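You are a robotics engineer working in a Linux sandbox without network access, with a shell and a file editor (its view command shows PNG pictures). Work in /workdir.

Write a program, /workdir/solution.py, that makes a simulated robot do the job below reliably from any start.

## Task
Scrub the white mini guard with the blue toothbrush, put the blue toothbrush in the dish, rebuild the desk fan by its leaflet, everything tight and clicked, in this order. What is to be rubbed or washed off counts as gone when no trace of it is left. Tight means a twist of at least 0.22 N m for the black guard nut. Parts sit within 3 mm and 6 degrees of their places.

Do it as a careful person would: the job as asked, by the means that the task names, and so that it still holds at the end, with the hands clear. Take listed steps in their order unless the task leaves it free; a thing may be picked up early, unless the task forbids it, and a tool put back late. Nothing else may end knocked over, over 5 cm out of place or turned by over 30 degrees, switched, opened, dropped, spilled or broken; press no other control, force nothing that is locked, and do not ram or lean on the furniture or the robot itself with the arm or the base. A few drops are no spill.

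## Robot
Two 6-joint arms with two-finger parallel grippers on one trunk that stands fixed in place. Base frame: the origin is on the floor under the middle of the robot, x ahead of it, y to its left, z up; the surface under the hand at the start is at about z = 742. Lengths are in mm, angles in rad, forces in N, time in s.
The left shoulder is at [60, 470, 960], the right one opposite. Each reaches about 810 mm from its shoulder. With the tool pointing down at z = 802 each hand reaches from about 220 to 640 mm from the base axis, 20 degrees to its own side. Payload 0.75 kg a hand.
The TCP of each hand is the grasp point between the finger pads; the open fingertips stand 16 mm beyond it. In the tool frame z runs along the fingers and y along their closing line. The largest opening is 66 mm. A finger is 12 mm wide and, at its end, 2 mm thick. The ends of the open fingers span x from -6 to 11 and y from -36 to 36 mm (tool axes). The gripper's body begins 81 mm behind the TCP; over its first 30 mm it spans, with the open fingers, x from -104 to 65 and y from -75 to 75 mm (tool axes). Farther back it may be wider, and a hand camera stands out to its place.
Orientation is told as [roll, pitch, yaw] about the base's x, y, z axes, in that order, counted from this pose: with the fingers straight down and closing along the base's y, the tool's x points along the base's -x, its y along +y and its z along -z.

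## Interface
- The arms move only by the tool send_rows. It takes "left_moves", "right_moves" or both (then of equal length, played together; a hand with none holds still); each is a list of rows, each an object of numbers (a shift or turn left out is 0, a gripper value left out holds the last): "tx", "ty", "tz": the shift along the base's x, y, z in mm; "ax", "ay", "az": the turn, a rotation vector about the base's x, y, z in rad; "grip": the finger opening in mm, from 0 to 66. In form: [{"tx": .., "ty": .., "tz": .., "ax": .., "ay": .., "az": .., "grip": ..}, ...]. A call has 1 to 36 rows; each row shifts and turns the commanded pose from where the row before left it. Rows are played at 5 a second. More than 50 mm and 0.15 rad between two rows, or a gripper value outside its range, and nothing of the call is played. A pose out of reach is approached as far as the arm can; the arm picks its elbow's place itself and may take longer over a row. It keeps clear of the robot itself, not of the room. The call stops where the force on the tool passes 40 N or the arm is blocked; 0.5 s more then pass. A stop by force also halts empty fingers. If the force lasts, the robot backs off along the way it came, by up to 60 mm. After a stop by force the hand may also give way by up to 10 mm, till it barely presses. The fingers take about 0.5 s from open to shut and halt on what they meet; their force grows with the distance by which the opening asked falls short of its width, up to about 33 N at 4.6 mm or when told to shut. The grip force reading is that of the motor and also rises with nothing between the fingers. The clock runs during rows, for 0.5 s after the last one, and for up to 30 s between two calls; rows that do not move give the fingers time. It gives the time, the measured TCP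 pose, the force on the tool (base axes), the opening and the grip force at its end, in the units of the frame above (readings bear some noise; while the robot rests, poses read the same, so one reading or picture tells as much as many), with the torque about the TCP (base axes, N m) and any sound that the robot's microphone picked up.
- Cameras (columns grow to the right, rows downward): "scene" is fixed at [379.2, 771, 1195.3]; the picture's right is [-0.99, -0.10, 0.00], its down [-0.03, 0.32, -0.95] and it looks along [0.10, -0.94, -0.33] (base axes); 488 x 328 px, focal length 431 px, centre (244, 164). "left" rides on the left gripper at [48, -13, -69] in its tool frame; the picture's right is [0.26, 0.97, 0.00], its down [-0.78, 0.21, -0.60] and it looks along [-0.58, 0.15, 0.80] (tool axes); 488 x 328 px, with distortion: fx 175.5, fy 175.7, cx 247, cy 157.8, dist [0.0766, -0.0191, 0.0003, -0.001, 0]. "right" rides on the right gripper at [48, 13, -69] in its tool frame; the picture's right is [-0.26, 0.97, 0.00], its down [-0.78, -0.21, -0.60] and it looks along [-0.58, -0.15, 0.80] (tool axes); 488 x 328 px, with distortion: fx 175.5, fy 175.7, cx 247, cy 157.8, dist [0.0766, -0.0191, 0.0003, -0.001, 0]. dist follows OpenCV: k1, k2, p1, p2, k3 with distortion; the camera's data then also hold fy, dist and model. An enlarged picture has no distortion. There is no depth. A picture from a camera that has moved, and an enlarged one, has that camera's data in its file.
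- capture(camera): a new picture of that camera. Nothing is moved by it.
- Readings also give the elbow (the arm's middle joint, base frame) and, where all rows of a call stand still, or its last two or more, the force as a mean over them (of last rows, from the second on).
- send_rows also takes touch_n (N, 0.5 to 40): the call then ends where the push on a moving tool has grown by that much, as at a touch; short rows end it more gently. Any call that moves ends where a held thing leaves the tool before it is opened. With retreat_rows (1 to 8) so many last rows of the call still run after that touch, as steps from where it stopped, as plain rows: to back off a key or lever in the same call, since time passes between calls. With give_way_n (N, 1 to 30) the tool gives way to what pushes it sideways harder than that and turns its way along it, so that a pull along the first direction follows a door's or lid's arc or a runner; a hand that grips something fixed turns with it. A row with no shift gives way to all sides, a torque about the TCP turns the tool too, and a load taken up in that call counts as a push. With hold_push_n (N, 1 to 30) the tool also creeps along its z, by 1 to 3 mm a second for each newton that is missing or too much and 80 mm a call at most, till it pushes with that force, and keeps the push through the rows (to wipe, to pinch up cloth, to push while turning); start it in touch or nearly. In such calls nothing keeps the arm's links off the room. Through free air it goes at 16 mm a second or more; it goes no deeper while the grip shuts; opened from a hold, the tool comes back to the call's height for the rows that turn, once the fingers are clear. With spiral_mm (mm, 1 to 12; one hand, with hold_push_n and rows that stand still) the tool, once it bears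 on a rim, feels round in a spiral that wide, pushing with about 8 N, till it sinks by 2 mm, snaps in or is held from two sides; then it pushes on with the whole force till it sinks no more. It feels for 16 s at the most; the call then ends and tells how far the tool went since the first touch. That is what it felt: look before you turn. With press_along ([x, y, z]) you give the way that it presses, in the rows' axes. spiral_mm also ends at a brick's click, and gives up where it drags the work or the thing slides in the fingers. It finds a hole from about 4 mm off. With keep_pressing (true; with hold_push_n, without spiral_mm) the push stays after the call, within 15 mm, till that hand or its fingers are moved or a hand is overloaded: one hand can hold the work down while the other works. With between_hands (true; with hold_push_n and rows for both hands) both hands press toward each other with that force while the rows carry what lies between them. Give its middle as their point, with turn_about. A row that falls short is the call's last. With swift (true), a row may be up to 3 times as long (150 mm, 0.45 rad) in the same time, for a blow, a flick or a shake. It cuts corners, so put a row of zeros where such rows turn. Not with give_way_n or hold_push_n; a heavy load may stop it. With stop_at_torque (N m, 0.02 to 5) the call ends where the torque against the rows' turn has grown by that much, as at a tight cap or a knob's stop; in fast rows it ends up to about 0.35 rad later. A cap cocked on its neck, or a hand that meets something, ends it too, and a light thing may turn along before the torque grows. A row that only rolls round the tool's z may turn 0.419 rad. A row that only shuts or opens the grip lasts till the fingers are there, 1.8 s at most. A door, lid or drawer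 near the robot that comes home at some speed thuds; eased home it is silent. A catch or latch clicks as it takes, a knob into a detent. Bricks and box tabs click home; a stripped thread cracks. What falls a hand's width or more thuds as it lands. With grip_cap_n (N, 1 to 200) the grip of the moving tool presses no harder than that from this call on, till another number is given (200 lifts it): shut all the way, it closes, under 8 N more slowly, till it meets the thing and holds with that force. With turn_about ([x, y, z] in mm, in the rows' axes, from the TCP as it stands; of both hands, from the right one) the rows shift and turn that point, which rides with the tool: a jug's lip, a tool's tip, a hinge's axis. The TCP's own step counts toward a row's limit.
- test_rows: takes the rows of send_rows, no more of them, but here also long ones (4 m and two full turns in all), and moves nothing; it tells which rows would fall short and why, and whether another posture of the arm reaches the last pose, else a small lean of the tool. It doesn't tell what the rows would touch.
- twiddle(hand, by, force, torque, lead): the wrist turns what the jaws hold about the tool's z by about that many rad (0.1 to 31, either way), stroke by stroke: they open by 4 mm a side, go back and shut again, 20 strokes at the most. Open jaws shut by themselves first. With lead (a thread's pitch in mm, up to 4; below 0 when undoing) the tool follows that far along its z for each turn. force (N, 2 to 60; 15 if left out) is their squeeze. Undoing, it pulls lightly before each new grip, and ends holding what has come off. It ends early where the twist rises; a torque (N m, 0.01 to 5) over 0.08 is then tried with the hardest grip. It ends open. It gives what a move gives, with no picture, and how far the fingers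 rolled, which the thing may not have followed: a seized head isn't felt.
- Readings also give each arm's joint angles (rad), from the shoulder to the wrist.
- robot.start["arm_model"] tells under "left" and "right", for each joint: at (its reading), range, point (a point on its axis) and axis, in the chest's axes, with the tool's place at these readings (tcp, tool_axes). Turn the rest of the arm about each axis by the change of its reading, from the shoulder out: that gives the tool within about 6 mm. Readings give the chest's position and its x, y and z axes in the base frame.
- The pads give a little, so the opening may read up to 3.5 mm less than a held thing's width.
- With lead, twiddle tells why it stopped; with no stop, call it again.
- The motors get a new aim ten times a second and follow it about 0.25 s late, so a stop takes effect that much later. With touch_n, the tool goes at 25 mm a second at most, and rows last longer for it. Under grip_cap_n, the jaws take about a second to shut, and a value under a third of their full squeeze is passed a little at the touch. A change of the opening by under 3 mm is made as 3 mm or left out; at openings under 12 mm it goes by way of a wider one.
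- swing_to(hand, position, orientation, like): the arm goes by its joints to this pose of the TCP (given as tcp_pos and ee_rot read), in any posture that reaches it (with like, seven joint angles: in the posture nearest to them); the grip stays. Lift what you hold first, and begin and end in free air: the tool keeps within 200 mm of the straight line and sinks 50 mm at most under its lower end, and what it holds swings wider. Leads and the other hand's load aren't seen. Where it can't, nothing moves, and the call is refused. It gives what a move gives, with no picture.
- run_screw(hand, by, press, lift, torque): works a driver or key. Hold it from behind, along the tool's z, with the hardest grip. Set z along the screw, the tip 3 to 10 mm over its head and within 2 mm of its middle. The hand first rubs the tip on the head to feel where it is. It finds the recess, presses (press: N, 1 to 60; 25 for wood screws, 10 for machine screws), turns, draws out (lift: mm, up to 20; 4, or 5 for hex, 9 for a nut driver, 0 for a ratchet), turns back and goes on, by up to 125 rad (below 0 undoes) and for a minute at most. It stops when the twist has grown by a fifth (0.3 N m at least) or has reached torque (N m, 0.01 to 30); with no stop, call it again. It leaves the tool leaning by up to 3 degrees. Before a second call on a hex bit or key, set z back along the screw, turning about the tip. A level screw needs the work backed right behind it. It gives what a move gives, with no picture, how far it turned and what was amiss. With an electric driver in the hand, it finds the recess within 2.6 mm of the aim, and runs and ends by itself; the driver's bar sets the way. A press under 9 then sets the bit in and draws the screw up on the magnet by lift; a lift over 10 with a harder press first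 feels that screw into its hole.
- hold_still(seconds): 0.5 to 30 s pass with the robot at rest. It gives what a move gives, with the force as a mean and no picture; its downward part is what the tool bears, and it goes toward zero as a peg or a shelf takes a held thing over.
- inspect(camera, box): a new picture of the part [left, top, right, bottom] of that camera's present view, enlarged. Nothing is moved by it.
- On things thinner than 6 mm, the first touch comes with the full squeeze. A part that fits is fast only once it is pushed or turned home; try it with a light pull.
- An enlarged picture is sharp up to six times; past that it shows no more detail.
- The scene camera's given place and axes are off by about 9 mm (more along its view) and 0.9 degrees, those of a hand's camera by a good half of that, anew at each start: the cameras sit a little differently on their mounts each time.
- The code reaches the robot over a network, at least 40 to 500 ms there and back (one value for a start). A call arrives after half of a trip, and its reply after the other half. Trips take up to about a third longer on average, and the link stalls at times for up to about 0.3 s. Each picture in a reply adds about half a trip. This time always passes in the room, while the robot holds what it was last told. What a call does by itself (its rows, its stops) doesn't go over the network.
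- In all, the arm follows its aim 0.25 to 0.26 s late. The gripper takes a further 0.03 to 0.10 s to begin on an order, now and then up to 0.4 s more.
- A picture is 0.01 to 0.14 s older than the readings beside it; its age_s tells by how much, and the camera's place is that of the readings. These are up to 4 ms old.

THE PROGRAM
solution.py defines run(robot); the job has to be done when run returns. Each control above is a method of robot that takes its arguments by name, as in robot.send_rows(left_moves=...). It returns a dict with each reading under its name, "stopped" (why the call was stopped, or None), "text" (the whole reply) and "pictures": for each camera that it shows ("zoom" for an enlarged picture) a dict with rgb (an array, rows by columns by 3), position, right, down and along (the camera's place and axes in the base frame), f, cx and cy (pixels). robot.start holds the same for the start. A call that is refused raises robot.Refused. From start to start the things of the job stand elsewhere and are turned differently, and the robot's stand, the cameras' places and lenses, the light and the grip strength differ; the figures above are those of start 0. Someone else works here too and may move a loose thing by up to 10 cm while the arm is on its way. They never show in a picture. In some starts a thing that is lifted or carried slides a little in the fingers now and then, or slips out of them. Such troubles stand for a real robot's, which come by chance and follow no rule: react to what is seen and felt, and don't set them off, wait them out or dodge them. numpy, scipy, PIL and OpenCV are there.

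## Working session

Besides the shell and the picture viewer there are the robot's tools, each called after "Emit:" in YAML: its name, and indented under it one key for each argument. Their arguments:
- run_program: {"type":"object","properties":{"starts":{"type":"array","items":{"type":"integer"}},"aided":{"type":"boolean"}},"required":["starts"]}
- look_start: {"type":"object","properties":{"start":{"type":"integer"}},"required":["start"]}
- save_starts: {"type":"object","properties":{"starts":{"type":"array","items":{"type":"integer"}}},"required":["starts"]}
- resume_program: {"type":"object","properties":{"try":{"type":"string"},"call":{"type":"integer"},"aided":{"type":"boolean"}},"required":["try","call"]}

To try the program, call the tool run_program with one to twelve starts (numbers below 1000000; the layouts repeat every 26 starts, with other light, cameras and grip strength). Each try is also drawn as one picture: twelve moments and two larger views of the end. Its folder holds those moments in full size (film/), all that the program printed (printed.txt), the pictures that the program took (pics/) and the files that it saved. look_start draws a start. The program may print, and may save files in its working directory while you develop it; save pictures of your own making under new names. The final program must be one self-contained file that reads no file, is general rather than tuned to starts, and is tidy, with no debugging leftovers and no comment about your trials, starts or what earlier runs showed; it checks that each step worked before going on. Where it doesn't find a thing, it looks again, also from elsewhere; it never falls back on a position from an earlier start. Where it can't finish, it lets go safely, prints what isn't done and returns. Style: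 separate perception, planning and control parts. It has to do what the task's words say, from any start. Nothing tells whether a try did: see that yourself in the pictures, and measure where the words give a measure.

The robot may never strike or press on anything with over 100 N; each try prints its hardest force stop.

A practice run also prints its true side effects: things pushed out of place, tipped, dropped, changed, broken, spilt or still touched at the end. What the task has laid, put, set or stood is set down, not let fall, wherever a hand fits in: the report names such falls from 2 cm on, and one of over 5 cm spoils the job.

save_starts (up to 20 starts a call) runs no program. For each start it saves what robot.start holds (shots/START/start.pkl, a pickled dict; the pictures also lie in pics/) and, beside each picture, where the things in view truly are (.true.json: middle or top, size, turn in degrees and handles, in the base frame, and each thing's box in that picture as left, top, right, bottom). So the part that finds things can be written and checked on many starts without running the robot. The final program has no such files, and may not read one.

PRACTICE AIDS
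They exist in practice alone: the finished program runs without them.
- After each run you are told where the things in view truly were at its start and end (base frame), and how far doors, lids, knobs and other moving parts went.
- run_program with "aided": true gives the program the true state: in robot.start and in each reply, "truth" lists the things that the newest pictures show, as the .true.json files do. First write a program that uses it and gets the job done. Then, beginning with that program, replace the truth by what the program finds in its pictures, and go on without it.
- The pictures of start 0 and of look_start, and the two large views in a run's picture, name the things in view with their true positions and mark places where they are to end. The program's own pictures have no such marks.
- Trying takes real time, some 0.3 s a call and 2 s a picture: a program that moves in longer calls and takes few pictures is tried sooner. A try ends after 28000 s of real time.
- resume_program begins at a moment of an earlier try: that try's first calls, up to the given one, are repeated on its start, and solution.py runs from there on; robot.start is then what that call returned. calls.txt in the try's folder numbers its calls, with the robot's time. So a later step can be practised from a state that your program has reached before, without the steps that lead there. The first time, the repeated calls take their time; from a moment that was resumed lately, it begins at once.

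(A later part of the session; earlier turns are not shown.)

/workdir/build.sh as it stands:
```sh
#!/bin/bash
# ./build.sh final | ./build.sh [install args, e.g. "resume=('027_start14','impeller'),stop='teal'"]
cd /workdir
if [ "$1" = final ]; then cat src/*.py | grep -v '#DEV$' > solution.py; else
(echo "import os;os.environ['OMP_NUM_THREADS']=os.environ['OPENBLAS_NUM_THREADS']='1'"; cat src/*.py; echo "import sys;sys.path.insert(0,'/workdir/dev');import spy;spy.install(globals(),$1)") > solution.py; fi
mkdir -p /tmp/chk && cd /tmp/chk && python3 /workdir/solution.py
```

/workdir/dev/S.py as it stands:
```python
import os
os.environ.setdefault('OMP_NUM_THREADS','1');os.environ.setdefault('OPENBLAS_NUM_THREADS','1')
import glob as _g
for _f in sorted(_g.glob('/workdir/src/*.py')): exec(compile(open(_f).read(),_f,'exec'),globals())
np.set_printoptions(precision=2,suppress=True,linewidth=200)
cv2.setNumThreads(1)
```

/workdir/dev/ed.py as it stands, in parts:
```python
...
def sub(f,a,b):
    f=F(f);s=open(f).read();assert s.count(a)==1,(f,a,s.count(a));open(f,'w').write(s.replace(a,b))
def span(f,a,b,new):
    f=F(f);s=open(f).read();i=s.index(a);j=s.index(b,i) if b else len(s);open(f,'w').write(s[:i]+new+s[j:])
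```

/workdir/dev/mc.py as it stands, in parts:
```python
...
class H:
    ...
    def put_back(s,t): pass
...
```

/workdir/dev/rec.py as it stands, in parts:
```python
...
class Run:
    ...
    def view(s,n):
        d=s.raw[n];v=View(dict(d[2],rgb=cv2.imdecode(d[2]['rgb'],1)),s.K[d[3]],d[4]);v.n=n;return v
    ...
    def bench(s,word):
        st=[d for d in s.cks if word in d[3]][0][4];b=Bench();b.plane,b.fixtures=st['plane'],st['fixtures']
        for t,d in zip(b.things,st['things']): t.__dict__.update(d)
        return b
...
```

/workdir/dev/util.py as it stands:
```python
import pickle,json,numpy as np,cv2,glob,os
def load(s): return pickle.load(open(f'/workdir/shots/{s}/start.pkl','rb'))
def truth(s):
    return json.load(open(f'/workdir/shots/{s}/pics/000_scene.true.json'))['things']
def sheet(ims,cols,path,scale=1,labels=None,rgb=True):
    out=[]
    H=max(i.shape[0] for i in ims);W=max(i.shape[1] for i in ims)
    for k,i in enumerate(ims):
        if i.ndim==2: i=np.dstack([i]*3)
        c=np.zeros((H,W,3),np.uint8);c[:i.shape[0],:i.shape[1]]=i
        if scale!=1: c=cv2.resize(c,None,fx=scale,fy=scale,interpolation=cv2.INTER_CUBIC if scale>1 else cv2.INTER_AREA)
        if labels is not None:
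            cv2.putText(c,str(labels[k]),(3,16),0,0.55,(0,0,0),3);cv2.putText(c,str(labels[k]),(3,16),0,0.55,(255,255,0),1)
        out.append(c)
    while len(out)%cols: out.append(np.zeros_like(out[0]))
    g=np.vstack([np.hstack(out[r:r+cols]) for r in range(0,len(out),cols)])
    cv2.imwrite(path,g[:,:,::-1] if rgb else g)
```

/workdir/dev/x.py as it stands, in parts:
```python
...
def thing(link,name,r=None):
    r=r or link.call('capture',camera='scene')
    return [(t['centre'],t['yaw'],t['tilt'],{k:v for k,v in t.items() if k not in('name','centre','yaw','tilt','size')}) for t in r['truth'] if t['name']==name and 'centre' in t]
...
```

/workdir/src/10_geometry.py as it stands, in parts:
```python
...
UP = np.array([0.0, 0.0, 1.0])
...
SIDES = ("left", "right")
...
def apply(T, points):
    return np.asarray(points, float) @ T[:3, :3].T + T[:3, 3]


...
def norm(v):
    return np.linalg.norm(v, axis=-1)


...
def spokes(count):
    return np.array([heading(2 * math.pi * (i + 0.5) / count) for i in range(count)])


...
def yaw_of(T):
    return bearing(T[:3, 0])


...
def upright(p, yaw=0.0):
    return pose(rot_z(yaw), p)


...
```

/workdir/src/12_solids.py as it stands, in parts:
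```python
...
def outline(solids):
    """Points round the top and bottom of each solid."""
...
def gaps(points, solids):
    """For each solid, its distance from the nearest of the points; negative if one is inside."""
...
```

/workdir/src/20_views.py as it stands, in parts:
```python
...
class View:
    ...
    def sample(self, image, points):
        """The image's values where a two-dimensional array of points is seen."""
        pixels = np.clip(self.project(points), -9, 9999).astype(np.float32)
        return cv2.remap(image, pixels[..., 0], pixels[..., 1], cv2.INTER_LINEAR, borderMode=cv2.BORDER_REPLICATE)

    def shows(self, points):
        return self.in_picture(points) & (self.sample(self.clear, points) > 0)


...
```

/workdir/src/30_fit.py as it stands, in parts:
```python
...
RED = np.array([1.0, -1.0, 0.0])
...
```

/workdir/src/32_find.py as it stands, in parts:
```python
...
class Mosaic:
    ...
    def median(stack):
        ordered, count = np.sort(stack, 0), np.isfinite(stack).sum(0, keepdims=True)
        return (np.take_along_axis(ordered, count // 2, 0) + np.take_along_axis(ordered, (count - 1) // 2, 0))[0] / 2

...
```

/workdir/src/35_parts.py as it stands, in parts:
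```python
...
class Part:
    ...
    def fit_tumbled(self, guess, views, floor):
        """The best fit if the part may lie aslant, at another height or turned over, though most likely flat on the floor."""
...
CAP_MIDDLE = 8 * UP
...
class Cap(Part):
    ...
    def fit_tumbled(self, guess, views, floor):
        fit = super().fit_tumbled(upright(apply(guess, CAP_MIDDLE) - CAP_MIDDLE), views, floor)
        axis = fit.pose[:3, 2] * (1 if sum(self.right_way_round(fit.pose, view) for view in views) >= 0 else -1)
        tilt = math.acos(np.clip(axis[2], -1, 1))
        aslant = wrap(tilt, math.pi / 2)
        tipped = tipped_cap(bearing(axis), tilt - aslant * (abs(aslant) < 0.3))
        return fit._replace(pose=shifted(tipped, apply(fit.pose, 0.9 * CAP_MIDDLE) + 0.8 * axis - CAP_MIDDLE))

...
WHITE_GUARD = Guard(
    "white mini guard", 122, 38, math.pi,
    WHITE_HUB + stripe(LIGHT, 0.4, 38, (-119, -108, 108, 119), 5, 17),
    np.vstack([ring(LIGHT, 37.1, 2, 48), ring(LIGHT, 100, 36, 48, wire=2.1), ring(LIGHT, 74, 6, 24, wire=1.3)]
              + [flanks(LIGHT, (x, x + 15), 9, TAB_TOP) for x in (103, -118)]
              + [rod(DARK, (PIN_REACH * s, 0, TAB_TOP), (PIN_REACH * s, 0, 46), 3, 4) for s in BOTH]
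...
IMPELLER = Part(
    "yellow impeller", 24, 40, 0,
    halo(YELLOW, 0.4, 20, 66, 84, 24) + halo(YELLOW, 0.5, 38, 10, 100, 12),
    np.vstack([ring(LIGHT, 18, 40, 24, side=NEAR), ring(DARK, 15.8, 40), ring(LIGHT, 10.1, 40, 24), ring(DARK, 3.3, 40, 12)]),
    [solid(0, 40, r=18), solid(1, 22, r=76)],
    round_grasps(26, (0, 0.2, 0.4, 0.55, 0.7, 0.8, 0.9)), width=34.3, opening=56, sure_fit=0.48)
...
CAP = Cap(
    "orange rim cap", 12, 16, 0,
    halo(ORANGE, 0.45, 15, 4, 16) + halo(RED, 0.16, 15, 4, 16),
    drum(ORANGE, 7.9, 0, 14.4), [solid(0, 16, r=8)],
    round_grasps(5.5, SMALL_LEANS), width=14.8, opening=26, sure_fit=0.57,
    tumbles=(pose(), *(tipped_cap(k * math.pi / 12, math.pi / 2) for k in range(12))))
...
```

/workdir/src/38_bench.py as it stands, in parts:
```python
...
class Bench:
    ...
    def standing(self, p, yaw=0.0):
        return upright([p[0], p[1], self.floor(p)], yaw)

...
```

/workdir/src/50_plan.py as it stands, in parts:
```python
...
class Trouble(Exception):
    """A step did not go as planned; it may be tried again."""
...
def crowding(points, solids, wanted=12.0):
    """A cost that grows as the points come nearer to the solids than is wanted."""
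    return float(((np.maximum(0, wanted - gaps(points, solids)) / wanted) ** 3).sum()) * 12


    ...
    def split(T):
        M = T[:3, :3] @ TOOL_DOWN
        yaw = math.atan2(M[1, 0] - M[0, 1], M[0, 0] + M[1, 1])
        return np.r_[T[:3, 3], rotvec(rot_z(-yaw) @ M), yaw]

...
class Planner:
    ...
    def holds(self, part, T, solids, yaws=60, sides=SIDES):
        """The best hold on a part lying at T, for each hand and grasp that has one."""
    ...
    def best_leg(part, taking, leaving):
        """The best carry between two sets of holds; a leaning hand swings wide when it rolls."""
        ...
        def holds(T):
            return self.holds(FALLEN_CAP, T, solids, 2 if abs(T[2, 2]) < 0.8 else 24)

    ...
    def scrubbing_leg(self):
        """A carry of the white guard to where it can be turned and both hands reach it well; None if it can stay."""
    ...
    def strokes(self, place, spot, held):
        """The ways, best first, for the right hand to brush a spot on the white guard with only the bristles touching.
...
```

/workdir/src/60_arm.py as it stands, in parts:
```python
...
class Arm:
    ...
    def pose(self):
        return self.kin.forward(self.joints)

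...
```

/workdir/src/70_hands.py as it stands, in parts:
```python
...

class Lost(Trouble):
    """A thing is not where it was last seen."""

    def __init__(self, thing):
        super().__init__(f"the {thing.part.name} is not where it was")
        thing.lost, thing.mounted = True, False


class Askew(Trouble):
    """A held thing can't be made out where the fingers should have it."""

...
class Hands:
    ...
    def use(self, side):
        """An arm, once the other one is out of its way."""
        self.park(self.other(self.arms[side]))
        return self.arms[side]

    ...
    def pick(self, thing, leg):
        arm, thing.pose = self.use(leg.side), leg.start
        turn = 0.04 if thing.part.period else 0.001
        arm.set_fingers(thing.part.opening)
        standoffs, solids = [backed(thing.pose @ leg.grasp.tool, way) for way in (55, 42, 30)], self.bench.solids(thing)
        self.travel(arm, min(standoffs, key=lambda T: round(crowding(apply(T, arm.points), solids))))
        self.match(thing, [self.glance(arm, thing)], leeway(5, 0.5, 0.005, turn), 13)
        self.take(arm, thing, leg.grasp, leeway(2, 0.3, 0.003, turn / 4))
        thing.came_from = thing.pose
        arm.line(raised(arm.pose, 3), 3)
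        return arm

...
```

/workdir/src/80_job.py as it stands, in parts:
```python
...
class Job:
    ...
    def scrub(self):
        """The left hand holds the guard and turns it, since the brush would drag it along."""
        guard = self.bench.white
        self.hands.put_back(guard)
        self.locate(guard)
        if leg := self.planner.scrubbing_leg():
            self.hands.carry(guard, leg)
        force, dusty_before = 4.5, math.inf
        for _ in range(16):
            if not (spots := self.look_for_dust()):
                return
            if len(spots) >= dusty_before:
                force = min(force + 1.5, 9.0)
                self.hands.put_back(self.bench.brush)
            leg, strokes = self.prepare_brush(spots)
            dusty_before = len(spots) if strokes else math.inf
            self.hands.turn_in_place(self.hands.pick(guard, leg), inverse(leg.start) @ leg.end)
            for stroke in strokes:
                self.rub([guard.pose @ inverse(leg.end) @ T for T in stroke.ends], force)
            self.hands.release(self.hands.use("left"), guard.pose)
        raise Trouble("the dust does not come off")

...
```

```bash
cd /workdir; cat src/50_plan.py
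```

```text
# ======================================================================
# Planning: postures and routes
# ======================================================================

class Trouble(Exception):
    """A step did not go as planned; it may be tried again."""


REACH = 596.0
ROUTE_MARGIN = 22.0


@functools.lru_cache(maxsize=None)
def hand_points(opening):
    """Points on the gripper's surface, in the tool frame."""
    points = [(x, s * (opening / 2 + y), z) for s in BOTH
              for z, back, front, thick in ((16, -3, 8, 2), (8, -6, 10, 6), (0, -9, 13, 10), (-20, -17, 19, 16), (-44, -27, 27, 24))
              for x, y in ((back, 0), (front, 0), (back / 2, thick), (front / 2, thick))]
    points += [(x, y, -75) for x in (-18, 0, 18) for y in (-75, -55, -35, 35, 55, 75)]
    points += [(x, y, -95) for x in (-30, 30) for y in (-75, -45, -15, 15, 45, 75)]
    points += [(x, y, z) for x, z in ((50, -68), (65, -79), (-52, -92), (-70, -92), (-88, -92), (-106, -92)) for y in (-24, -8, 8, 24)]
    points += [(x, y, z) for x, z in ((65, -95), (-114, -135)) for y in (-24, 0, 24)]
    return np.vstack([points] + [38 * spokes(6) + z * UP for z in (-130, -175, -225)])


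def strain(kin, T):
    """How awkward a tool pose is for an arm; infinite if the arm can't take it."""
    stretch = math.hypot(*kin.wrist(T))
    if stretch > REACH + 4:
        return math.inf
    q = kin.joints(T)
    q[5] -= kin.joint_error[5]
    wrist_bend = q[4] * (1.0 if abs(q[3]) < math.pi / 2 else abs(math.sin(q[3])))
    if (q < kin.LOW).any() or (q > kin.HIGH).any() or wrist_bend < kin.LOW[4]:
        return math.inf
    excess = np.maximum(0, [(stretch - 550) / 28, (stretch - 593) / 2.5, (q[1] - 1.15) / 0.015, (0.5 - wrist_bend) / 0.2,
                            (abs(q[5]) - 2.85) / 0.12])
    return excess @ excess + 0.15 * (q[3] ** 2 + q[5] ** 2)


def crowding(points, solids, wanted=12.0):
    """A cost that grows as the points come nearer to the solids than is wanted."""
    return float(((np.maximum(0, wanted - gaps(points, solids)) / wanted) ** 3).sum()) * 12


def posture_cost(kin, T, opening, solids, floor):
    """The cost of bringing the hand to T along its fingers and of lifting it from there."""
    if (cost := strain(kin, T)) == math.inf or (cost := max(cost, strain(kin, raised(T, 25)))) == math.inf:
        return math.inf
    points = apply(T, hand_points(opening))
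    fingers = hand_points(opening)[:, 2] > -50
    grazing = max(0.0, floor + 1 - points[fingers, 2].min())
    if grazing > 4 or points[~fingers, 2].min() < floor + 12:
        return math.inf
    tight = crowding(np.vstack([points, points - 30 * T[:3, 2]]), solids)
    return math.inf if tight > 12 and gaps(points, solids).min() < -0.5 else cost + tight + 30 * math.sqrt(grazing)


def within_reach(kin, T, slack=0.5):
    """T, drawn in level toward the shoulder if the arm is too short for it, and tilted if the wrist can't bend so far."""
    wrist = kin.wrist(T)
    share = math.sqrt(max(0.0, (REACH + slack) ** 2 - wrist[2] ** 2)) / norm(wrist[:2])
    q = kin.joints(shifted(T, wrist * [1, 1, 0] * min(0.0, share - 1)))
    q[4] = min(q[4], kin.HIGH[4] + 0.02)
    return kin.forward(q)


def vertical(kin, T, z):
    """Poses from T up to the height z."""
    return [within_reach(kin, P) for P in [T] + between(T, raised(T, max(0.0, z - T[2, 3])), 10, 1)]


def sweep(kin, A, B):
    """Poses from A to B that keep a held thing level if the wrist allows it, whichever way it has to turn."""
    def split(T):
        M = T[:3, :3] @ TOOL_DOWN
        yaw = math.atan2(M[1, 0] - M[0, 1], M[0, 0] + M[1, 1])
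        return np.r_[T[:3, 3], rotvec(rot_z(-yaw) @ M), yaw]

    def poses(turn):
        count = 2 + int(max(norm(b[:3] - a[:3]) / 14, norm(b[3:6] - a[3:6]) / 0.05, abs(turn) / 0.1))
        return [within_reach(kin, pose(rot_z(v[6]) @ rot(v[3:6]) @ TOOL_DOWN, v[:3]))
                for v in np.linspace(a, np.r_[b[:6], a[6] + turn], count)]

    a, b = split(A), split(B)
    short = wrap(b[6] - a[6])
    for turn in (short, short - math.copysign(2 * math.pi, short)):
        path = poses(turn)
        q = np.array([kin.joints(T) for T in path])
        if np.abs(np.diff(q, axis=0)).max() < 0.8 and np.abs(q[:, 3::2]).max() <= max(2.95, np.abs(q[[0, -1], 3::2]).max()):
            return path
    return [kin.forward(angles) for angles in np.linspace(kin.joints(A), kin.joints(B), 50)]


def way_out(kin, T, points, solids):
    """The pose beside T, or T itself, from which the hand can rise most freely."""
    def cost(shift):
        start = within_reach(kin, shifted(T, shift))
        path = between(T, start, 8, 1) + vertical(kin, start, TABLE_Z + 230)[1:]
        return 0.02 * norm(shift) + sum(crowding(apply(P, points), solids, min(18.0, 6 + norm((P - T)[:3, 3]) / 8)) for P in path)

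    room = np.array([gaps(apply(P, points), solids) for P in vertical(kin, T, TABLE_Z + 230)])
    if (room > np.minimum(room[0] - 1, 10)).all():
        return T
    solids = solids[room.min(0) < 140]
    shifts = [np.zeros(3)] + [d * way + rise * UP for way in spokes(12)
                              for d, rise in ((15, 3), (35, 3), (60, 3), (30, 30), (60, 45), (90, 30), (90, 60), (125, 60))]
    return within_reach(kin, shifted(T, min(shifts, key=cost)))


def route(kin, start, goal, points, solids, floor):
    """Legs of poses that take these points of the tool from start to goal, no higher than need be."""
    ends = [way_out(kin, T, points, solids) for T in (start, goal)]
    solids = np.vstack([solids, block((0, 1500), (-1500, 1500), floor)])
    best, legs = -math.inf, None
    for z in np.arange(min(start[2, 3], goal[2, 3], 1090), 1100, 15):
        up, down = (vertical(kin, T, z) for T in ends)
        across = sweep(kin, up[-1], down[-1])
        room = gaps(np.vstack([apply(T, points) for T in across]), solids).min()
        if room > best + 1:
            best, legs = room, [[start, up[0]], up, across, down[::-1], [down[0], goal]]
        if room >= ROUTE_MARGIN:
            break
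    if best < 3:
        raise Trouble("there is no free way for the hand")
    return [leg for leg in legs if not is_near(leg[0], leg[-1], 0.5)]


def vantage(kin, target, distance, points, solids, turn=0.0, lean=0.0, aim=0.13):
    """A free tool pose from which the hand's camera sees the target, about as turned and leaning as asked."""
    def view_from(yaw, slant, far):
        R = tool_rotation(bearing(target - kin.shoulder) + yaw, slant)
        return pose(R, target - R @ (kin.mount[:3, 3] + far * unit([-aim, -0.04 * kin.sign, 1])))

    def cost(choice):
        T = view_from(*choice)
        away = 12 * (choice[0] - turn) ** 2 + 25 * (choice[1] - lean) ** 2 + (choice[2] - distance) / 12
        return away + strain(kin, T) + 4 * crowding(apply(T, points), solids, 35.0)

    choice = min(itertools.product((turn, turn * 0.6, turn * 0.3), np.arange(-0.1, 1.0, 0.1),
                                   distance + np.array([0, 30, 70, 120])), key=cost)
    return within_reach(kin, view_from(*choice))


# ======================================================================
# Planning: which hand takes what, how, and by way of where
# ======================================================================

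Hold = collections.namedtuple("Hold", "cost pose roll")
Leg = collections.namedtuple("Leg", "cost side grasp start end")
Stroke = collections.namedtuple("Stroke", "cost ends hand handle")


def alike(part, T, count):
    """The poses in which a part lies just as it does at T; so many if it is round."""
    return [T @ pose(rot_z(turn)) for turn in np.arange(0, 2 * math.pi - 0.01, part.period or 2 * math.pi / count)]


def least(holds):
    return min((hold.cost for hold in holds.values()), default=math.inf)


class Planner:
    FERRY_COST = 7.0

    def __init__(self, bench, kins):
        self.bench, self.kins = bench, kins
        self.mishaps = []

    def wariness(self, T):
        """A cost for tool poses like those in which a hand has run into something."""
        offs = [difference(T, mishap) for mishap in self.mishaps if norm((T - mishap)[:3, 3]) < 70]
        return sum(25 * max(0.0, 1 - norm(off[3:]) / 0.8) for off in offs)

    def holds(self, part, T, solids, yaws=60, sides=SIDES):
        """The best hold on a part lying at T, for each hand and grasp that has one."""
        found, poses, floor = {}, alike(part, T, yaws), self.bench.floor(T[:3, 3])
        solids = solids[gaps(apply(T, [50 * UP]), solids) < 160 + part.radius]
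        for side in sides:
            for index, grasp in enumerate(part.grasps):
                costs = [posture_cost(self.kins[side], P @ grasp.tool, part.opening, solids, floor) + self.wariness(P @ grasp.tool)
                         for P in poses]
                if min(costs) < math.inf:
                    P = poses[int(np.argmin(costs))]
                    found[side, index] = Hold(min(costs) + grasp.cost / 2, P, self.kins[side].joints(P @ grasp.tool)[5])
        return found

    @staticmethod
    def best_leg(part, taking, leaving):
        """The best carry between two sets of holds; a leaning hand swings wide when it rolls."""
        best = Leg(math.inf, None, None, None, None)
        for side, index in taking.keys() & leaving.keys():
            first, last, grasp = taking[side, index], leaving[side, index], part.grasps[index]
            cost = first.cost + last.cost + 15 * norm(grasp.tool[:2, 2]) ** 2 * max(0.0, abs(first.roll - last.roll) - 2.2) ** 2
            best = min(best, Leg(cost, side, grasp, first.pose, last.pose), key=lambda leg: leg.cost)
        return best

    def spots(self, part, solids):
        """Free places on the mat for a part, well apart, each with its cost."""
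        corner, points, found = self.bench.motor.pose[:2, 3] + MAT + [[35, 20], [-110, -20]], outline(part.solids), []
        for yaw in np.arange(0, part.period or 0.1, math.pi / 6):
            poses = [self.bench.standing(p, yaw) @ part.lying for p in itertools.product(*(np.arange(a, b, 16) for a, b in corner.T))]
            room = np.array([gaps(apply(T, points), solids).min() for T in poses])
            chosen = []
            for i in np.argsort(-room):
                if room[i] > 9 and all(norm(poses[i][:2, 3] - T[:2, 3]) > 35 for T, _ in chosen):
                    chosen.append((poses[i], 25 / room[i]))
            found += chosen
        return found

    def by_way_of_mat(self, thing, seat, solids, later, stopovers=()):
        """The best leg to a place on the mat, costed with the leg that goes on from there among `later` solids."""
        part = thing.part
        taking, seating = self.holds(part, thing.pose, solids), self.holds(part, seat, later, sides=part.hands)
        best = self.best_leg(part, {}, {})
        for spot, cost in self.spots(part, later) + list(stopovers):
            onward = self.holds(part, spot, later, 16)
            cost += self.FERRY_COST + min(self.best_leg(part, onward, seating).cost,
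                                          math.inf if later is solids else least(onward) + 2 * self.FERRY_COST)
            if cost < best.cost:
                leg = self.best_leg(part, taking, onward if later is solids else self.holds(part, spot, solids, 16))
                best = min(best, leg._replace(cost=leg.cost + cost), key=lambda leg: leg.cost)
        return best

    def next_leg(self, thing, seat, stopovers=()):
        """The next carry that brings a thing toward its seat, and whether it ends there."""
        part, solids = thing.part, self.bench.solids(thing)
        direct = self.best_leg(part, self.holds(part, thing.pose, solids), self.holds(part, seat, solids, sides=part.hands))
        if direct.cost > self.FERRY_COST + 3:
            ferry = self.by_way_of_mat(thing, seat, solids, solids, stopovers)
            if ferry.cost < direct.cost:
                return ferry, False
        if direct.cost == math.inf:
            raise Trouble(f"no hand can bring the {part.name} to its place")
        return direct, True

    def clearing_leg(self, thing, seat, cover):
        """A carry that takes a thing out from where `cover` will overhang it; None if it can stay."""
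        solids = self.bench.solids(thing)
        later = np.vstack([solids, cover])
        now, then = (least(self.holds(thing.part, thing.pose, s)) for s in (solids, later))
        above = apply(thing.pose, np.outer(np.arange(0, 200, 10), UP))
        if then < now + 3 and gaps(above, cover).min() > thing.part.radius + 20:
            return None
        leg = self.by_way_of_mat(thing, seat, solids, later)
        return leg if leg.cost < math.inf else None

    def resting_place(self, thing, side, held):
        """Where a hand can best set down a thing as it holds it now, so that it is easy to take again."""
        part, solids = thing.part, self.bench.solids(thing)

        def cost(T):
            return posture_cost(self.kins[side], T @ held, part.opening, solids, self.bench.floor(T[:3, 3]))

        if part is not BRUSH and tilt_of(thing.came_from) < 0.05 and cost(thing.came_from) < 8:
            return thing.came_from
        options = [(extra + least(self.holds(part, spot, solids, 12, part.hands)), min(alike(part, spot, 12), key=cost))
                   for spot, extra in self.spots(part, solids)]
        lowest, place = min(((extra + cost(T), T) for extra, T in options), key=lambda o: o[0], default=(math.inf, None))
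        return place if lowest < math.inf else thing.came_from

    def can_seat(self, thing, side, T, rise):
        """Whether a hand that holds a thing reaches the tool pose T from above, and is free there."""
        free = gaps(apply(T, hand_points(thing.part.width)), self.bench.solids(thing)).min() > -2
        return free and max(norm(self.kins[side].wrist(P)) for P in (T, raised(T, rise))) < REACH + 7

    def best_touch(self, thing, poses):
        """The hand and the one of these tool poses with which shut fingers best touch a thing; None if there is none."""
        solids, options = self.bench.solids(thing), list(itertools.product(SIDES, poses))
        costs = [10 * norm(T[:2, 2]) ** 2 + posture_cost(self.kins[side], raised(T, 8), 0, solids, TABLE_Z) for side, T in options]
        return options[int(np.argmin(costs))] if min(costs) < math.inf else None

    def pressing_touch(self, thing):
        top = apply(thing.pose, thing.part.height * UP)
        return self.best_touch(thing, [fingertip(top, lean, yaw) for lean in np.arange(0, 0.8, 0.1) for yaw in np.arange(-3, 3, 0.25)])

    def righting_leg(self, cap):
        """A carry that stands a fallen cap up, or else lays it on its side so that the next one can."""
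        solids, options = self.bench.solids(cap), []

        def holds(T):
            return self.holds(FALLEN_CAP, T, solids, 2 if abs(T[2, 2]) < 0.8 else 24)

        taking = holds(cap.pose)
        for spot, cost in self.spots(CAP, solids)[:10]:
            standing = holds(spot)
            options.append((cost, self.best_leg(FALLEN_CAP, taking, standing)))
            for lying in (holds(spot @ tipped_cap(bearing(way), math.pi / 2)) for way in spokes(12)):
                onward = 2 * self.FERRY_COST + self.best_leg(FALLEN_CAP, lying, standing).cost
                options.append((cost + onward, self.best_leg(FALLEN_CAP, taking, lying)))
        extra, leg = min(options, key=lambda option: option[0] + option[1].cost)
        if extra + leg.cost == math.inf:
            raise Trouble("no hand can get at the fallen rim cap")
        return leg

    def rescuing_leg(self):
        """A carry by the handle that brings the brush, however it lies, toward its rest; None if it can be taken as it lies.

        There its head hangs free and rolls it onto its bristles; the hand slants to give that a start.
        """
        brush, rest, options = self.bench.brush, self.bench.brush_rest, []
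        here, on_rest = (least(self.holds(BRUSH, T, self.bench.solids(brush), sides=BRUSH.hands)) for T in (brush.pose, rest))
        takeable = abs(roll_of(brush.pose)) < 0.35 and here < math.inf
        if takeable and here < on_rest + 25:
            return None
        roll = round(roll_of(brush.pose) / (math.pi / 2)) * math.pi / 2
        by_handle = dataclasses.replace(brush, part=rolled_brush(roll))
        in_dish = [(raised(T @ by_handle.part.lying, 3), 60) for T in alike(DISH, self.bench.dish.pose, 2)]
        for way, slant in itertools.product(BOTH if abs(roll) > 3 else [np.sign(roll)], (0.8, 0.6, 0.3) if roll else [0.0]):
            with contextlib.suppress(Trouble):
                seat = rest @ pose(p=[0, -way * (3 + 2 * abs(roll)), 2]) @ brush_roll(roll - way * slant, HANDLE_AXIS)
                leg, _ = self.next_leg(by_handle, seat, in_dish)
                toward_motor = way * rest[:3, 1] @ (self.bench.motor.pose - rest)[:3, 3] > 0
                options.append(leg._replace(cost=leg.cost + 100 * max(0.0, 0.4 + abs(roll) / 8 - slant) + 12 * toward_motor))
        if not options and not takeable:
            raise Trouble("no hand can get at the toothbrush")
        return min(options, key=lambda leg: leg.cost, default=None)

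    def scrubbing_leg(self):
        """A carry of the white guard to where it can be turned and both hands reach it well; None if it can stay."""
        guard, solids = self.bench.white, self.bench.solids(self.bench.white, self.bench.brush)
        swept = np.vstack([outline(WHITE_GUARD.solids[:5]), 123 * spokes(40) + 33 * UP])

        def cost(T):
            left, right = (norm((T[:3, 3] - kin.shoulder)[:2]) for kin in self.kins.values())
            excess = np.maximum(0, [left - 510, right - 660, 370 - T[0, 3], 2 * min(400 - T[0, 3], left - 445)])
            return 2 * crowding(apply(T, swept), solids, 30.0) + excess @ excess / 25 ** 2

        spots = [self.bench.standing(p, yaw_of(guard.pose)) for p in itertools.product(range(320, 520, 10), range(0, 280, 10))]
        spot = min(spots, key=cost)
        if cost(guard.pose) < cost(spot) + 1.5:
            return None
        leg = self.best_leg(WHITE_GUARD, *(self.holds(WHITE_GUARD, T, solids) for T in (guard.pose, spot)))
        return leg if leg.cost < math.inf else None

    def strokes(self, place, spot, held):
        """The ways, best first, for the right hand to brush a spot on the white guard with only the bristles touching.

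        They run toward the shoulder and away from it, since the arm gives way sideways.
        """
        kin, middle = self.kins["right"], apply(place, 53.5 * heading(spot) + 3.5 * UP)
        solids = np.vstack([self.bench.solids(self.bench.brush, self.bench.white), placed(WHITE_GUARD.solids[2:], place)])
        solids = solids[gaps(middle[None], solids) < 200]
        shapes = apply(held, hand_points(BRUSH.width)), outline(BRUSH.solids[:-1])
        homeward, found = bearing(kin.shoulder - middle), []
        for turn, tilt in itertools.product(np.arange(-1, 1.1, 0.25), np.arange(0.3, 0.8, 0.08)):
            R = rot_z(homeward + turn) @ rot_y(tilt)
            ends = [pose(R, middle + 12 * s * heading(homeward) - R @ BRISTLE_TIP) for s in BOTH]
            cost = strain(kin, ends[1] @ held) + 15 * (tilt - 0.45) ** 2
            if cost < 10:
                hand, handle = (np.vstack([apply(T, points) for T in ends]) for points in shapes)
                cost += 2 * crowding(handle, solids, 18.0) + 2 * crowding(hand, solids, 8.0)
                found.append(Stroke(cost, ends, np.vstack([hand, hand + 50 * UP]), np.vstack([handle, handle + 50 * UP])))
        return sorted((stroke for stroke in found if stroke.cost < 10), key=lambda stroke: stroke.cost)

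    def scrubbing_hold(self, held, spots):
        """How the left hand is to grip and turn the white guard, and the strokes for which it then leaves room.

        Clockwise turns are preferred, so that one hold after another brings all spots round.
        """
        guard, kin = self.bench.white, self.kins["left"]
        solids, floor = self.bench.solids(guard, self.bench.brush), self.bench.floor(guard.middle)
        places = {step: guard.pose @ pose(rot_z(step * math.pi / 8)) for step in range(-7, 3)}
        ways = functools.cache(lambda step, spot: self.strokes(places[step], spot, held))
        options = []
        for half, grasp, steps in itertools.product((0, math.pi), WHITE_GUARD.grasps, (range(0, -8, -1), range(3))):
            grasp = grasp._replace(tool=pose(rot_z(half)) @ grasp.tool)
            tool, worst = guard.pose @ grasp.tool, 0.0
            for step in steps:
                before, tool = kin.joints(tool), places[step] @ grasp.tool
                worst = max(worst, posture_cost(kin, tool, WHITE_GUARD.opening, solids, floor))
                if worst > 10 or abs(kin.joints(tool)[5]) > 2.8 or np.abs(kin.joints(tool) - before).max() > 1.5:
                    break
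                holder = apply(tool, hand_points(2))
                free = [next((way for way in ways(step, spot) if cdist(holder, way.handle).min() > 30
                              and cdist(holder, way.hand).min() > 44), None) for spot in spots]
                strokes = [way for way in free if way is not None]
                cost = worst + grasp.cost + 2 * step + sum(way.cost - 16 for way in strokes)
                options.append((Leg(cost, "left", grasp, guard.pose, places[step]), strokes))
        if not options:
            raise Trouble("the left hand can't hold the white guard")
        return min(options, key=lambda option: option[0].cost)
```

```bash
cd /workdir; cat src/30_fit.py | head -60; cat dev/an70.py; cat dev/rec.py; cat dev/ed.py
```

```text
# ======================================================================
# Perception: fitting a part's edges to pictures
# ======================================================================

# A tone is a mix of log red, green and blue that is higher inside an edge than outside it.
LIGHT = np.array([1, 1, 1]) / 3
DARK = -LIGHT
BLACK = np.array([-0.8, -0.9, 1.0])
GREY = np.array([-0.4, -0.6, 1.0])
RED = np.array([1.0, -1.0, 0.0])
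ORANGE = np.array([1.2, -0.3, -0.8])
YELLOW = np.array([0.3, 0.7, -0.9])
TEAL = np.array([-1.0, 0.8, 0.3])
BLUE = np.array([-0.8, 0.0, 1.0])

NEAR, FAR = 1, -1


def edge_rows(tone, points, along, outward=(0, 0, 0), radius=0.0, side=0):
    """Samples of an edge that is sharp, or rounded about the points by a radius."""
    rows = np.zeros((len(points), 15))
    rows[:, 0:3], rows[:, 3:6], rows[:, 6:9], rows[:, 9:12] = points, along, outward, tone
    rows[:, 12], rows[:, 13] = radius, side
    return rows


def both_outlines(rows):
    return np.vstack([rows + np.eye(15)[14] * flank for flank in (100, -100)])


def ring(tone, r, z, count=36, x=0.0, y=0.0, side=0, wire=0.0):
    """A level circle; with a side, only its half that is NEAR to or FAR from the camera."""
    out = spokes(count)
    rows = edge_rows(tone, r * out + [x, y, z], np.cross(UP, out), 0 * out if wire else out, wire, side)
    return both_outlines(rows) if wire else rows


def spaced(a, b, count):
    return np.linspace(a, b, 2 * count + 1)[1::2]


def rod(tone, a, b, radius, count=6):
    return both_outlines(edge_rows(tone, spaced(a, b, count), unit(np.subtract(b, a)), radius=radius))


def flanks(tone, xs, half_width, z):
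    """The two sides of a strip that lies along x."""
    return np.vstack([edge_rows(tone, spaced(*[(x, s * half_width, z) for x in xs], 5), (1, 0, 0), (0, s, 0)) for s in BOTH])


def spine(tone, sections, spacing):
    """The outline of a long body, from its oval sections (x, z, half width, half height)."""
    rows = []
    for a, b in itertools.pairwise(np.array(sections)):
        x, z, wide, high = spaced(a, b, max(2, round((b[0] - a[0]) / spacing))).T
        along = unit([b[0] - a[0], 0, b[1] - a[1]])
        rows.append(edge_rows(tone, np.column_stack([x, 0 * x, z]), along, np.outer(np.sqrt(wide ** 2 - high ** 2), [0, 1, 0]), high))
    return both_outlines(np.vstack(rows))


from rec import *
import glob,S,time
S.say=lambda *a:print(*a,end='')
for run in ['065_start161','065_start156','060_start132','060_start131','062_start173']:
    R=Run(run);b=R.bench('drop' if '065' in run else 'clear the small')
    for l in [l for l in open(f'/workdir/runs/{run}/trace.txt') if 'examined orange' in l]:
        n=int(l.split()[0]);V=[R.view(m) for m in [m for m in R.raw if m<=n][-2:]];f=[f for f in R.fits if f[1]==n][0];t=time.time()
        a=CAP.fit_tumbled(f[3],V,b.floor(f[3][:3,3]));s=''
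        if 0:
            b.caps[0].pose=a.pose;b.caps[1].pose=None
            try:g=Planner(b,{'left':R.K[-1],'right':R.K[1]}).righting_leg(b.caps[0]);s='%s %.0f tilt %.2f'%(g.side,g.cost,tilt_of(g.end))
            except Trouble as e:s=e
        print(' ',run[9:],n,'%.2f t%.2f az %.2f z %.1f'%(a.share,tilt_of(a.pose),bearing(a.pose[:3,2]),apply(a.pose,8*UP)[2]-b.floor(a.pose[:3,3])),s,'%.0fs'%(time.time()-t))
"""load a dev run: R=Run('027_start14'); R.views {n:View}; R.fits; R.rows; R.show(ns)"""
from S import *
from util import *
from logs import draw,top,side,ortho,groups,tri
import spy,sys
PARTS={p.name:p for p in list(globals().values()) if isinstance(p,Part)}
class Run:
    def __init__(s,run):
        s.D=D=spy.records(run);s.K=K={1:Kinematics('right'),-1:Kinematics('left')}
        for d in D:
            if d[0]=='cal':
                for g,a,b in d[1]: K[g].joint_error,K[g].mount_error=a,b
        s.raw={d[1]:d for d in D if d[0]=='view'};s.fits=[d for d in D if d[0]=='fit'];s.rows={d[1]:d for d in D if d[0]=='rows'};s.cks=[d for d in D if d[0]=='ck']
    def view(s,n):
        d=s.raw[n];v=View(dict(d[2],rgb=cv2.imdecode(d[2]['rgb'],1)),s.K[d[3]],d[4]);v.n=n;return v
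    def views(s,a=0,b=1e9): return [s.view(n) for n in s.raw if a<=n<=b]
    def tool(s,n,h):
        r=s.rows[n][3];k=s.K[1 if h=='right' else -1]
        return k.forward(k.joints(pose(Rotation.from_euler('xyz',r[h+'_ee_rot']).as_matrix()@TOOL_DOWN,r[h+'_tcp_pos']))+k.joint_error)
    def cmd(s,n,h):
        k=s.K[1 if h=='right' else -1];T=s.rows[n][4][h]
        for r in s.rows[n][2].get(h+'_moves',[]): T=nudged(T,np.array([r.get(x,0) for x in('tx','ty','tz','ax','ay','az')],float))
        return k.forward(k.joints(T)+k.joint_error)
    def bench(s,word):
        st=[d for d in s.cks if word in d[3]][0][4];b=Bench();b.plane,b.fixtures=st['plane'],st['fixtures']
        for t,d in zip(b.things,st['things']): t.__dict__.update(d)
        return b
    def show(s,ns,cols=4,w=360,path='/workdir/v/a.png'):
        ims=[];L=[]
        for n in ns:
            F=[f for f in s.fits if f[1]==n and len(f[4])<6]
            f=max(F,key=lambda f:f[8]) if F else None
            for m in (f[4] if f else [n]):
                v=s.view(m);k=w/max(v.rgb.shape[1],v.rgb.shape[0]*1.25)
                ims.append(draw(v,PARTS[f[2]].edges,f[7],k) if f and f[2] in PARTS else cv2.resize(v.rgb,None,fx=k,fy=k,interpolation=cv2.INTER_AREA));L.append(f'{m}'+(' %.2f'%f[8] if f else ''))
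        sheet(ims,min(cols,len(ims)),path,labels=L)
if __name__=='__main__':
    Run(sys.argv[1]).show([int(a) for a in sys.argv[2:]],w=int(os.environ.get('W',360)),cols=int(os.environ.get('C',4)))
import glob
def F(k): return glob.glob(f'/workdir/src/{k}*.py')[0] if str(k).isdigit() else '/workdir/'+k
def sub(f,a,b):
    f=F(f);s=open(f).read();assert s.count(a)==1,(f,a,s.count(a));open(f,'w').write(s.replace(a,b))
def span(f,a,b,new):
    f=F(f);s=open(f).read();i=s.index(a);j=s.index(b,i) if b else len(s);open(f,'w').write(s[:i]+new+s[j:])
```

```bash
cd /workdir; grep -n "class View" -A60 src/20_views.py | head -90; grep -n "ORANGE\b" src/*.py | head -5
```

```text
41:class View:
42-    """A hand camera's picture, placed by the calibrated kinematics of its arm."""
43-
44-    def __init__(self, picture, kin, opening):
45-        self.rgb = np.ascontiguousarray(picture["rgb"], np.uint8)
46-        self.lens = Lens(picture)
47-        self.kin = kin
48-        self.opening = opening
49-        u, _, vt = np.linalg.svd(np.array([picture["right"], picture["down"], picture["along"]], float).T)
50-        self.read_joints = kin.joints(pose(u @ vt, picture["position"]) @ inverse(kin.nominal_mount))
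51-        self.place()
52-
53-    def place(self, reading_noise=0.0):
54-        self.joints = self.read_joints + self.kin.joint_error + reading_noise
55-        self.tool = self.kin.forward(self.joints)
56-        self.camera = self.tool @ self.kin.mount
57-        self.eye = self.camera[:3, 3]
58-
59-    def to_camera(self, points):
60-        return (np.asarray(points, float) - self.eye) @ self.camera[:3, :3]
61-
62-    def project(self, points):
63-        return self.lens.project(self.to_camera(points))
64-
65-    def directions(self, pixels):
66-        return unit(self.lens.rays(pixels) @ self.camera[:3, :3].T)
67-
68-    def on_level(self, pixels, z):
69-        """Where the rays through these pixels meet the height z."""
70-        d = self.directions(pixels)
71-        return self.eye + d * ((z - self.eye[2]) / np.minimum(d[:, 2:], -1e-3))
72-
73-    def behind_fingers(self, points):
74-        """Which of these points the hand's own fingers hide."""
75-        eye, ends = self.kin.mount[:3, 3], apply(inverse(self.tool), points)
76-        hidden = np.zeros(ends.shape[:-1], bool)
77-        for sign in (1, -1):
78-            normals = FINGER_PLANES[:, :3] * [1, sign, 1]
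79-            outside = normals @ eye + FINGER_PLANES[:, 3] - FINGER_PLANES[:, 1] * self.opening / 2
80-            rate = (ends - eye) @ normals.T
81-            crossing = -outside / np.where(np.abs(rate) < 1e-9, 1e-9, rate)
82-            hidden |= np.where(rate < 0, crossing, 0).max(-1) < np.where(rate >= 0, crossing, 1).min(-1)
83-        return hidden
84-
85-    @functools.cached_property
86-    def clear(self):
87-        """Mask of the pixels that show something other than the fingers."""
88-        width, height = self.lens.size
89-        pixels = np.stack(np.meshgrid(np.linspace(0, width - 1, width // 4), np.linspace(0, height - 1, height // 4)), -1)
90-        hidden = self.behind_fingers(self.eye + 500 * self.directions(pixels)).reshape(pixels.shape[:2])
91-        return 1 - cv2.resize(cv2.dilate(hidden.astype(np.uint8), np.ones((3, 3))), (int(width), int(height)),
92-                              interpolation=cv2.INTER_NEAREST)
93-
94-    @functools.cached_property
95-    def log_colour(self):
96-        return np.log(self.rgb.astype(np.float32) + 10)
97-
98-    def in_picture(self, points):
99-        local = self.to_camera(points)
100-        pixels = self.lens.project(local)
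101-        return (local[..., 2] > 10) & (pixels > 2).all(-1) & (pixels < self.lens.size - 3).all(-1)
src/30_fit.py:11:ORANGE = np.array([1.2, -0.3, -0.8])
src/35_parts.py:173:    halo(ORANGE, 0.45, 15, 4, 16) + halo(RED, 0.16, 15, 4, 16),
src/35_parts.py:174:    drum(ORANGE, 7.9, 0, 14.4), [solid(0, 16, r=8)],
```

```bash
cd /workdir/dev; cat > an80.py <<'E'
from rec import *
import glob,S,time
S.say=lambda *a:0
def redness(T,V):
    P=apply(T,np.vstack([4*spokes(8)+z*UP for z in (4,10)]))
    return [float(np.median(v.sample(v.log_colour,P)@RED)) for v in V]
for d in sorted(glob.glob('/workdir/runs/069_*')+glob.glob('/workdir/runs/065_*')+glob.glob('/workdir/runs/062_*')):
    run=d.split('/')[-1];R=Run(run);out={}
    for f in R.fits:
        if f[2] in(CAP.name,IMPELLER.name) and len(f[4])<3 and f[8]>.55: out.setdefault(f[2],{})[f[1]]=max(out.get(f[2],{}).get(f[1],f),f,key=lambda f:f[8])
    s=''
    for k,fs in out.items():
        r={n:redness(f[7] if k==CAP.name else f[7]@pose(p=[13,0,30]),[R.view(m) for m in f[4]]) for n,f in fs.items()}
        a=np.array([x for v in r.values() for x in v]);s+=' | %s n%d %.2f %.2f %.2f'%(k[:3],len(a),a.min(),np.median(a),a.max())
        if k==CAP.name: s+=' low:'+str([(n,np.round(v,2).tolist()) for n,v in r.items() if min(v)<.3])
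    print(run,s)
E
timeout 500 python3 an80.py
```

```text
062_start156  | ora n14 0.39 0.63 0.66 low:[] | yel n7 0.05 0.20 0.22
062_start157  | ora n14 0.57 0.66 0.75 low:[] | yel n13 0.13 0.21 0.31
062_start159  | ora n13 0.47 0.60 0.71 low:[] | yel n4 0.18 0.20 0.20
062_start160  | ora n3 0.47 0.60 0.64 low:[]
062_start161  | ora n14 0.58 0.63 0.68 low:[] | yel n7 0.09 0.23 0.27
062_start164  | ora n14 0.50 0.61 0.63 low:[] | yel n4 0.08 0.18 0.22
062_start173  | ora n37 0.39 0.65 0.74 low:[] | yel n4 0.16 0.18 0.23
062_start176  | ora n14 0.62 0.65 0.72 low:[] | yel n4 0.18 0.20 0.23
062_start177  | ora n14 0.57 0.68 0.75 low:[] | yel n4 0.16 0.24 0.33
065_start156  | ora n26 0.22 0.50 0.74 low:[(239, [0.22])]
065_start157  | ora n4 0.54 0.59 0.69 low:[]
065_start159 
065_start161  | ora n46 0.40 0.63 0.73 low:[]
069_start192  | ora n14 0.55 0.61 0.65 low:[] | yel n7 0.09 0.19 0.32
069_start193  | ora n14 0.61 0.65 0.76 low:[] | yel n4 0.15 0.20 0.24
069_start194  | ora n14 0.46 0.64 0.71 low:[] | yel n4 0.14 0.18 0.20
069_start195  | ora n14 0.53 0.61 0.65 low:[] | yel n4 0.00 0.11 0.17
069_start196  | ora n14 0.56 0.66 0.75 low:[] | yel n7 0.06 0.25 0.27
069_start197  | ora n14 0.56 0.61 0.64 low:[] | yel n4 0.06 0.10 0.16
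069_start198  | ora n11 0.49 0.69 0.78 low:[] | yel n4 0.07 0.10 0.13
069_start199  | ora n37 0.52 0.68 0.76 low:[] | yel n4 0.26 0.27 0.28
069_start200  | ora n14 0.49 0.61 0.64 low:[] | yel n10 0.10 0.20 0.29
069_start201  | ora n14 0.11 0.63 0.78 low:[(820, [0.11, 0.21])] | yel n4 0.11 0.13 0.27
069_start202  | ora n14 0.60 0.62 0.70 low:[] | yel n4 0.15 0.19 0.21
069_start203  | ora n14 0.58 0.69 0.76 low:[] | yel n4 0.13 0.16 0.22
```

```bash
cd /workdir/dev; cp -r ../src ../old/src_069; cat > /tmp/e.py <<'E'
from ed import *
sub(35,'''        fit = super().fit_tumbled(upright(apply(guess, CAP_MIDDLE) - CAP_MIDDLE), views, floor)
''','''        fit = super().fit_tumbled(upright(apply(guess, CAP_MIDDLE) - CAP_MIDDLE), views, floor)
        if not self.is_orange(fit.pose, views):
            return fit._replace(share=0.0)
''')
sub(35,'''    @staticmethod
    def right_way_round(T, view):''','''    @staticmethod
    def is_orange(T, views):
        """By its edges alone, a patch of yellow between teal wires would pass for a cap."""
        points = apply(T, 4 * spokes(8) + CAP_MIDDLE)
        redness = [np.median(view.sample(view.log_colour, points) @ RED) for view in views if view.shows(points[None]).all()]
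        return np.percentile(redness or [0.0], 75) > 0.36

    @staticmethod
    def right_way_round(T, view):''')
sub(70,'''class Lost(Trouble):
    """A thing is not where it was last seen."""

    def __init__(self, thing):
        super().__init__(f"the {thing.part.name} is not where it was")
        thing.lost, thing.mounted = True, False


''','')
sub(50,'''REACH = 596.0
''','''class Lost(Trouble):
    """A thing has to be looked for anew."""

    def __init__(self, thing, reason="is not where it was"):
        super().__init__(f"the {thing.part.name} {reason}")
        thing.lost, thing.mounted = True, False


REACH = 596.0
''')
sub(50,'''raise Trouble(f"no hand can bring the {part.name} to its place")''','''raise Lost(thing, "lies where no hand can fetch it")''')
sub(50,'''raise Trouble("no hand can get at the fallen rim cap")''','''raise Lost(cap, "lies where no hand can stand it up")''')
sub(50,'''raise Trouble("no hand can get at the toothbrush")''','''raise Lost(brush, "lies where no hand can get at it")''')
span(50,'''    def scrubbing_leg(self):''','''    def strokes(''','''    def scrubbing_leg(self, brush_held):
        """A carry of the white guard to where it can be turned and both hands reach it well; None if it can stay."""
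        guard, later = self.bench.white, self.bench.solids(self.bench.white, self.bench.brush)
        solids = later if brush_held else self.bench.solids(guard)
        swept = np.vstack([outline(WHITE_GUARD.solids[:5]), 123 * spokes(40) + 33 * UP])

        def cost(T):
            left, right = (norm((T[:3, 3] - kin.shoulder)[:2]) for kin in self.kins.values())
            excess = np.maximum(0, [left - 510, right - 660, 370 - T[0, 3], 2 * min(400 - T[0, 3], left - 445)])
            return 2 * crowding(apply(T, swept), later, 30.0) + excess @ excess / 25 ** 2

        spots = [self.bench.standing(p, yaw_of(guard.pose)) for p in itertools.product(range(320, 520, 10), range(0, 280, 10))]
        spot = min((T for T in spots if gaps(apply(T, swept), solids).min() > 0), key=cost, default=guard.pose)
        if cost(guard.pose) < cost(spot) + 1.5:
            return None
        for sides in (("left",), SIDES) if brush_held else (SIDES,):
            leg = self.best_leg(WHITE_GUARD, *(self.holds(WHITE_GUARD, T, solids, sides=sides) for T in (guard.pose, spot)))
            if leg.cost < math.inf:
                return leg
        return None

''')
sub(80,'''self.planner.scrubbing_leg():''','''self.planner.scrubbing_leg(brush_held=self.right.load is not None):''')
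sub(70,'''        arm, thing.pose = self.use(leg.side), leg.start
''','''        if load := self.arms[leg.side].load:
            self.put_back(load)
            raise Trouble(f"the {load.part.name} had to be set down first")
        arm, thing.pose = self.use(leg.side), leg.start
''')
E
python3 - < /tmp/e.py; cd ..; ./build.sh troubles=7; grep -n "def sample" -A14 src/20_views.py; grep -n "def shows" -A5 src/20_views.py; cat dev/dryall.sh; cat dev/S.py; grep -n "scrubbing_leg" dev/*.py
```

```text
103:    def sample(self, image, points):
104-        """The image's values where a two-dimensional array of points is seen."""
105-        pixels = np.clip(self.project(points), -9, 9999).astype(np.float32)
106-        return cv2.remap(image, pixels[..., 0], pixels[..., 1], cv2.INTER_LINEAR, borderMode=cv2.BORDER_REPLICATE)
107-
108-    def shows(self, points):
109-        return self.in_picture(points) & (self.sample(self.clear, points) > 0)
110-
111-
112-def view_features(view):
113-    grey = cv2.cvtColor(view.rgb, cv2.COLOR_RGB2GRAY)
114-    sift = cv2.SIFT_create(900, contrastThreshold=0.015, enable_precise_upscale=True)
115-    keys, descriptors = sift.detectAndCompute(grey, view.clear)
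116-    if len(keys) < 2:
117-        return np.zeros((0, 3)), np.zeros((0, 128), np.float32)
108:    def shows(self, points):
109-        return self.in_picture(points) & (self.sample(self.clear, points) > 0)
110-
111-
112-def view_features(view):
113-    grey = cv2.cvtColor(view.rgb, cv2.COLOR_RGB2GRAY)
cd /workdir/dev; python3 dry.py $1 $(seq 0 12) > /tmp/a 2>&1 & python3 dry.py $1 $(seq 13 25) >/tmp/b 2>&1; wait; cat /tmp/a /tmp/b
import os
os.environ.setdefault('OMP_NUM_THREADS','1');os.environ.setdefault('OPENBLAS_NUM_THREADS','1')
import glob as _g
for _f in sorted(_g.glob('/workdir/src/*.py')): exec(compile(open(_f).read(),_f,'exec'),globals())
np.set_printoptions(precision=2,suppress=True,linewidth=200)
cv2.setNumThreads(1)
dev/an29.py:5:    leg=P.scrubbing_leg()
dev/an46.py:2:K={h:Kinematics(h) for h in SIDES};b=layout(int(sys.argv[1]));P=Planner(b,K);l=P.scrubbing_leg();b.white.pose=l.end if l else b.white.pose;place=upright(b.white.pose[:3,3]);print(place[:2,3])
```

```bash
cd /workdir/dev; cat > /tmp/e.py <<'E'
from ed import *
sub(35,"points = apply(T, 4 * spokes(8) + CAP_MIDDLE)\n","points = apply(T, [4 * spokes(8) + CAP_MIDDLE])\n")
sub(35,"view.shows(points[None]).all()","view.shows(points).all()")
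E
python3 - < /tmp/e.py; python3 an70.py 2>&1 | sed 's/ *end [-0-9. ]*//g' | cut -c1-70 | tail -22; cd ..; ./build.sh "resume=('069_start201','near rim'),troubles=5"; (bash dev/dryall.sh > /tmp/dry.txt 2>&1 &) 
```

```text
t1.57 az 1.18 z 7.1  2s
t1.57 az -0.28 z 7.2  2s
t3.14 az 0.88 z 6.9  2s
t1.57 az -0.31 z 6.8  2s
t1.57 az -0.75 z 7.1  2s
t1.57 az 2.89 z 7.5  2s
t0.00 az -2.36 z 7.1  2s
t0.00 az 3.00 z 8.0  2s
t0.00 az -2.72 z 6.8  2s
t0.00 az 0.32 z 8.4  2s
t1.57 az 3.13 z 7.5  2s
t1.57 az 1.78 z 7.9  2s
t0.00 az -0.40 z 8.3  2s
t0.00 az 0.39 z 8.5  2s
t0.00 az -2.47 z 7.2  2s
t0.00 az 1.88 z 7.9  2s
t1.57 az 1.59 z 7.1  2s
t1.57 az -1.10 z 7.4  2s
t0.00 az 1.04 z 6.1  2s
t0.00 az 2.74 z 7.8  2s
t0.00 az 2.51 z 8.5  2s
t0.00 az 0.43 z 8.6  2s
```

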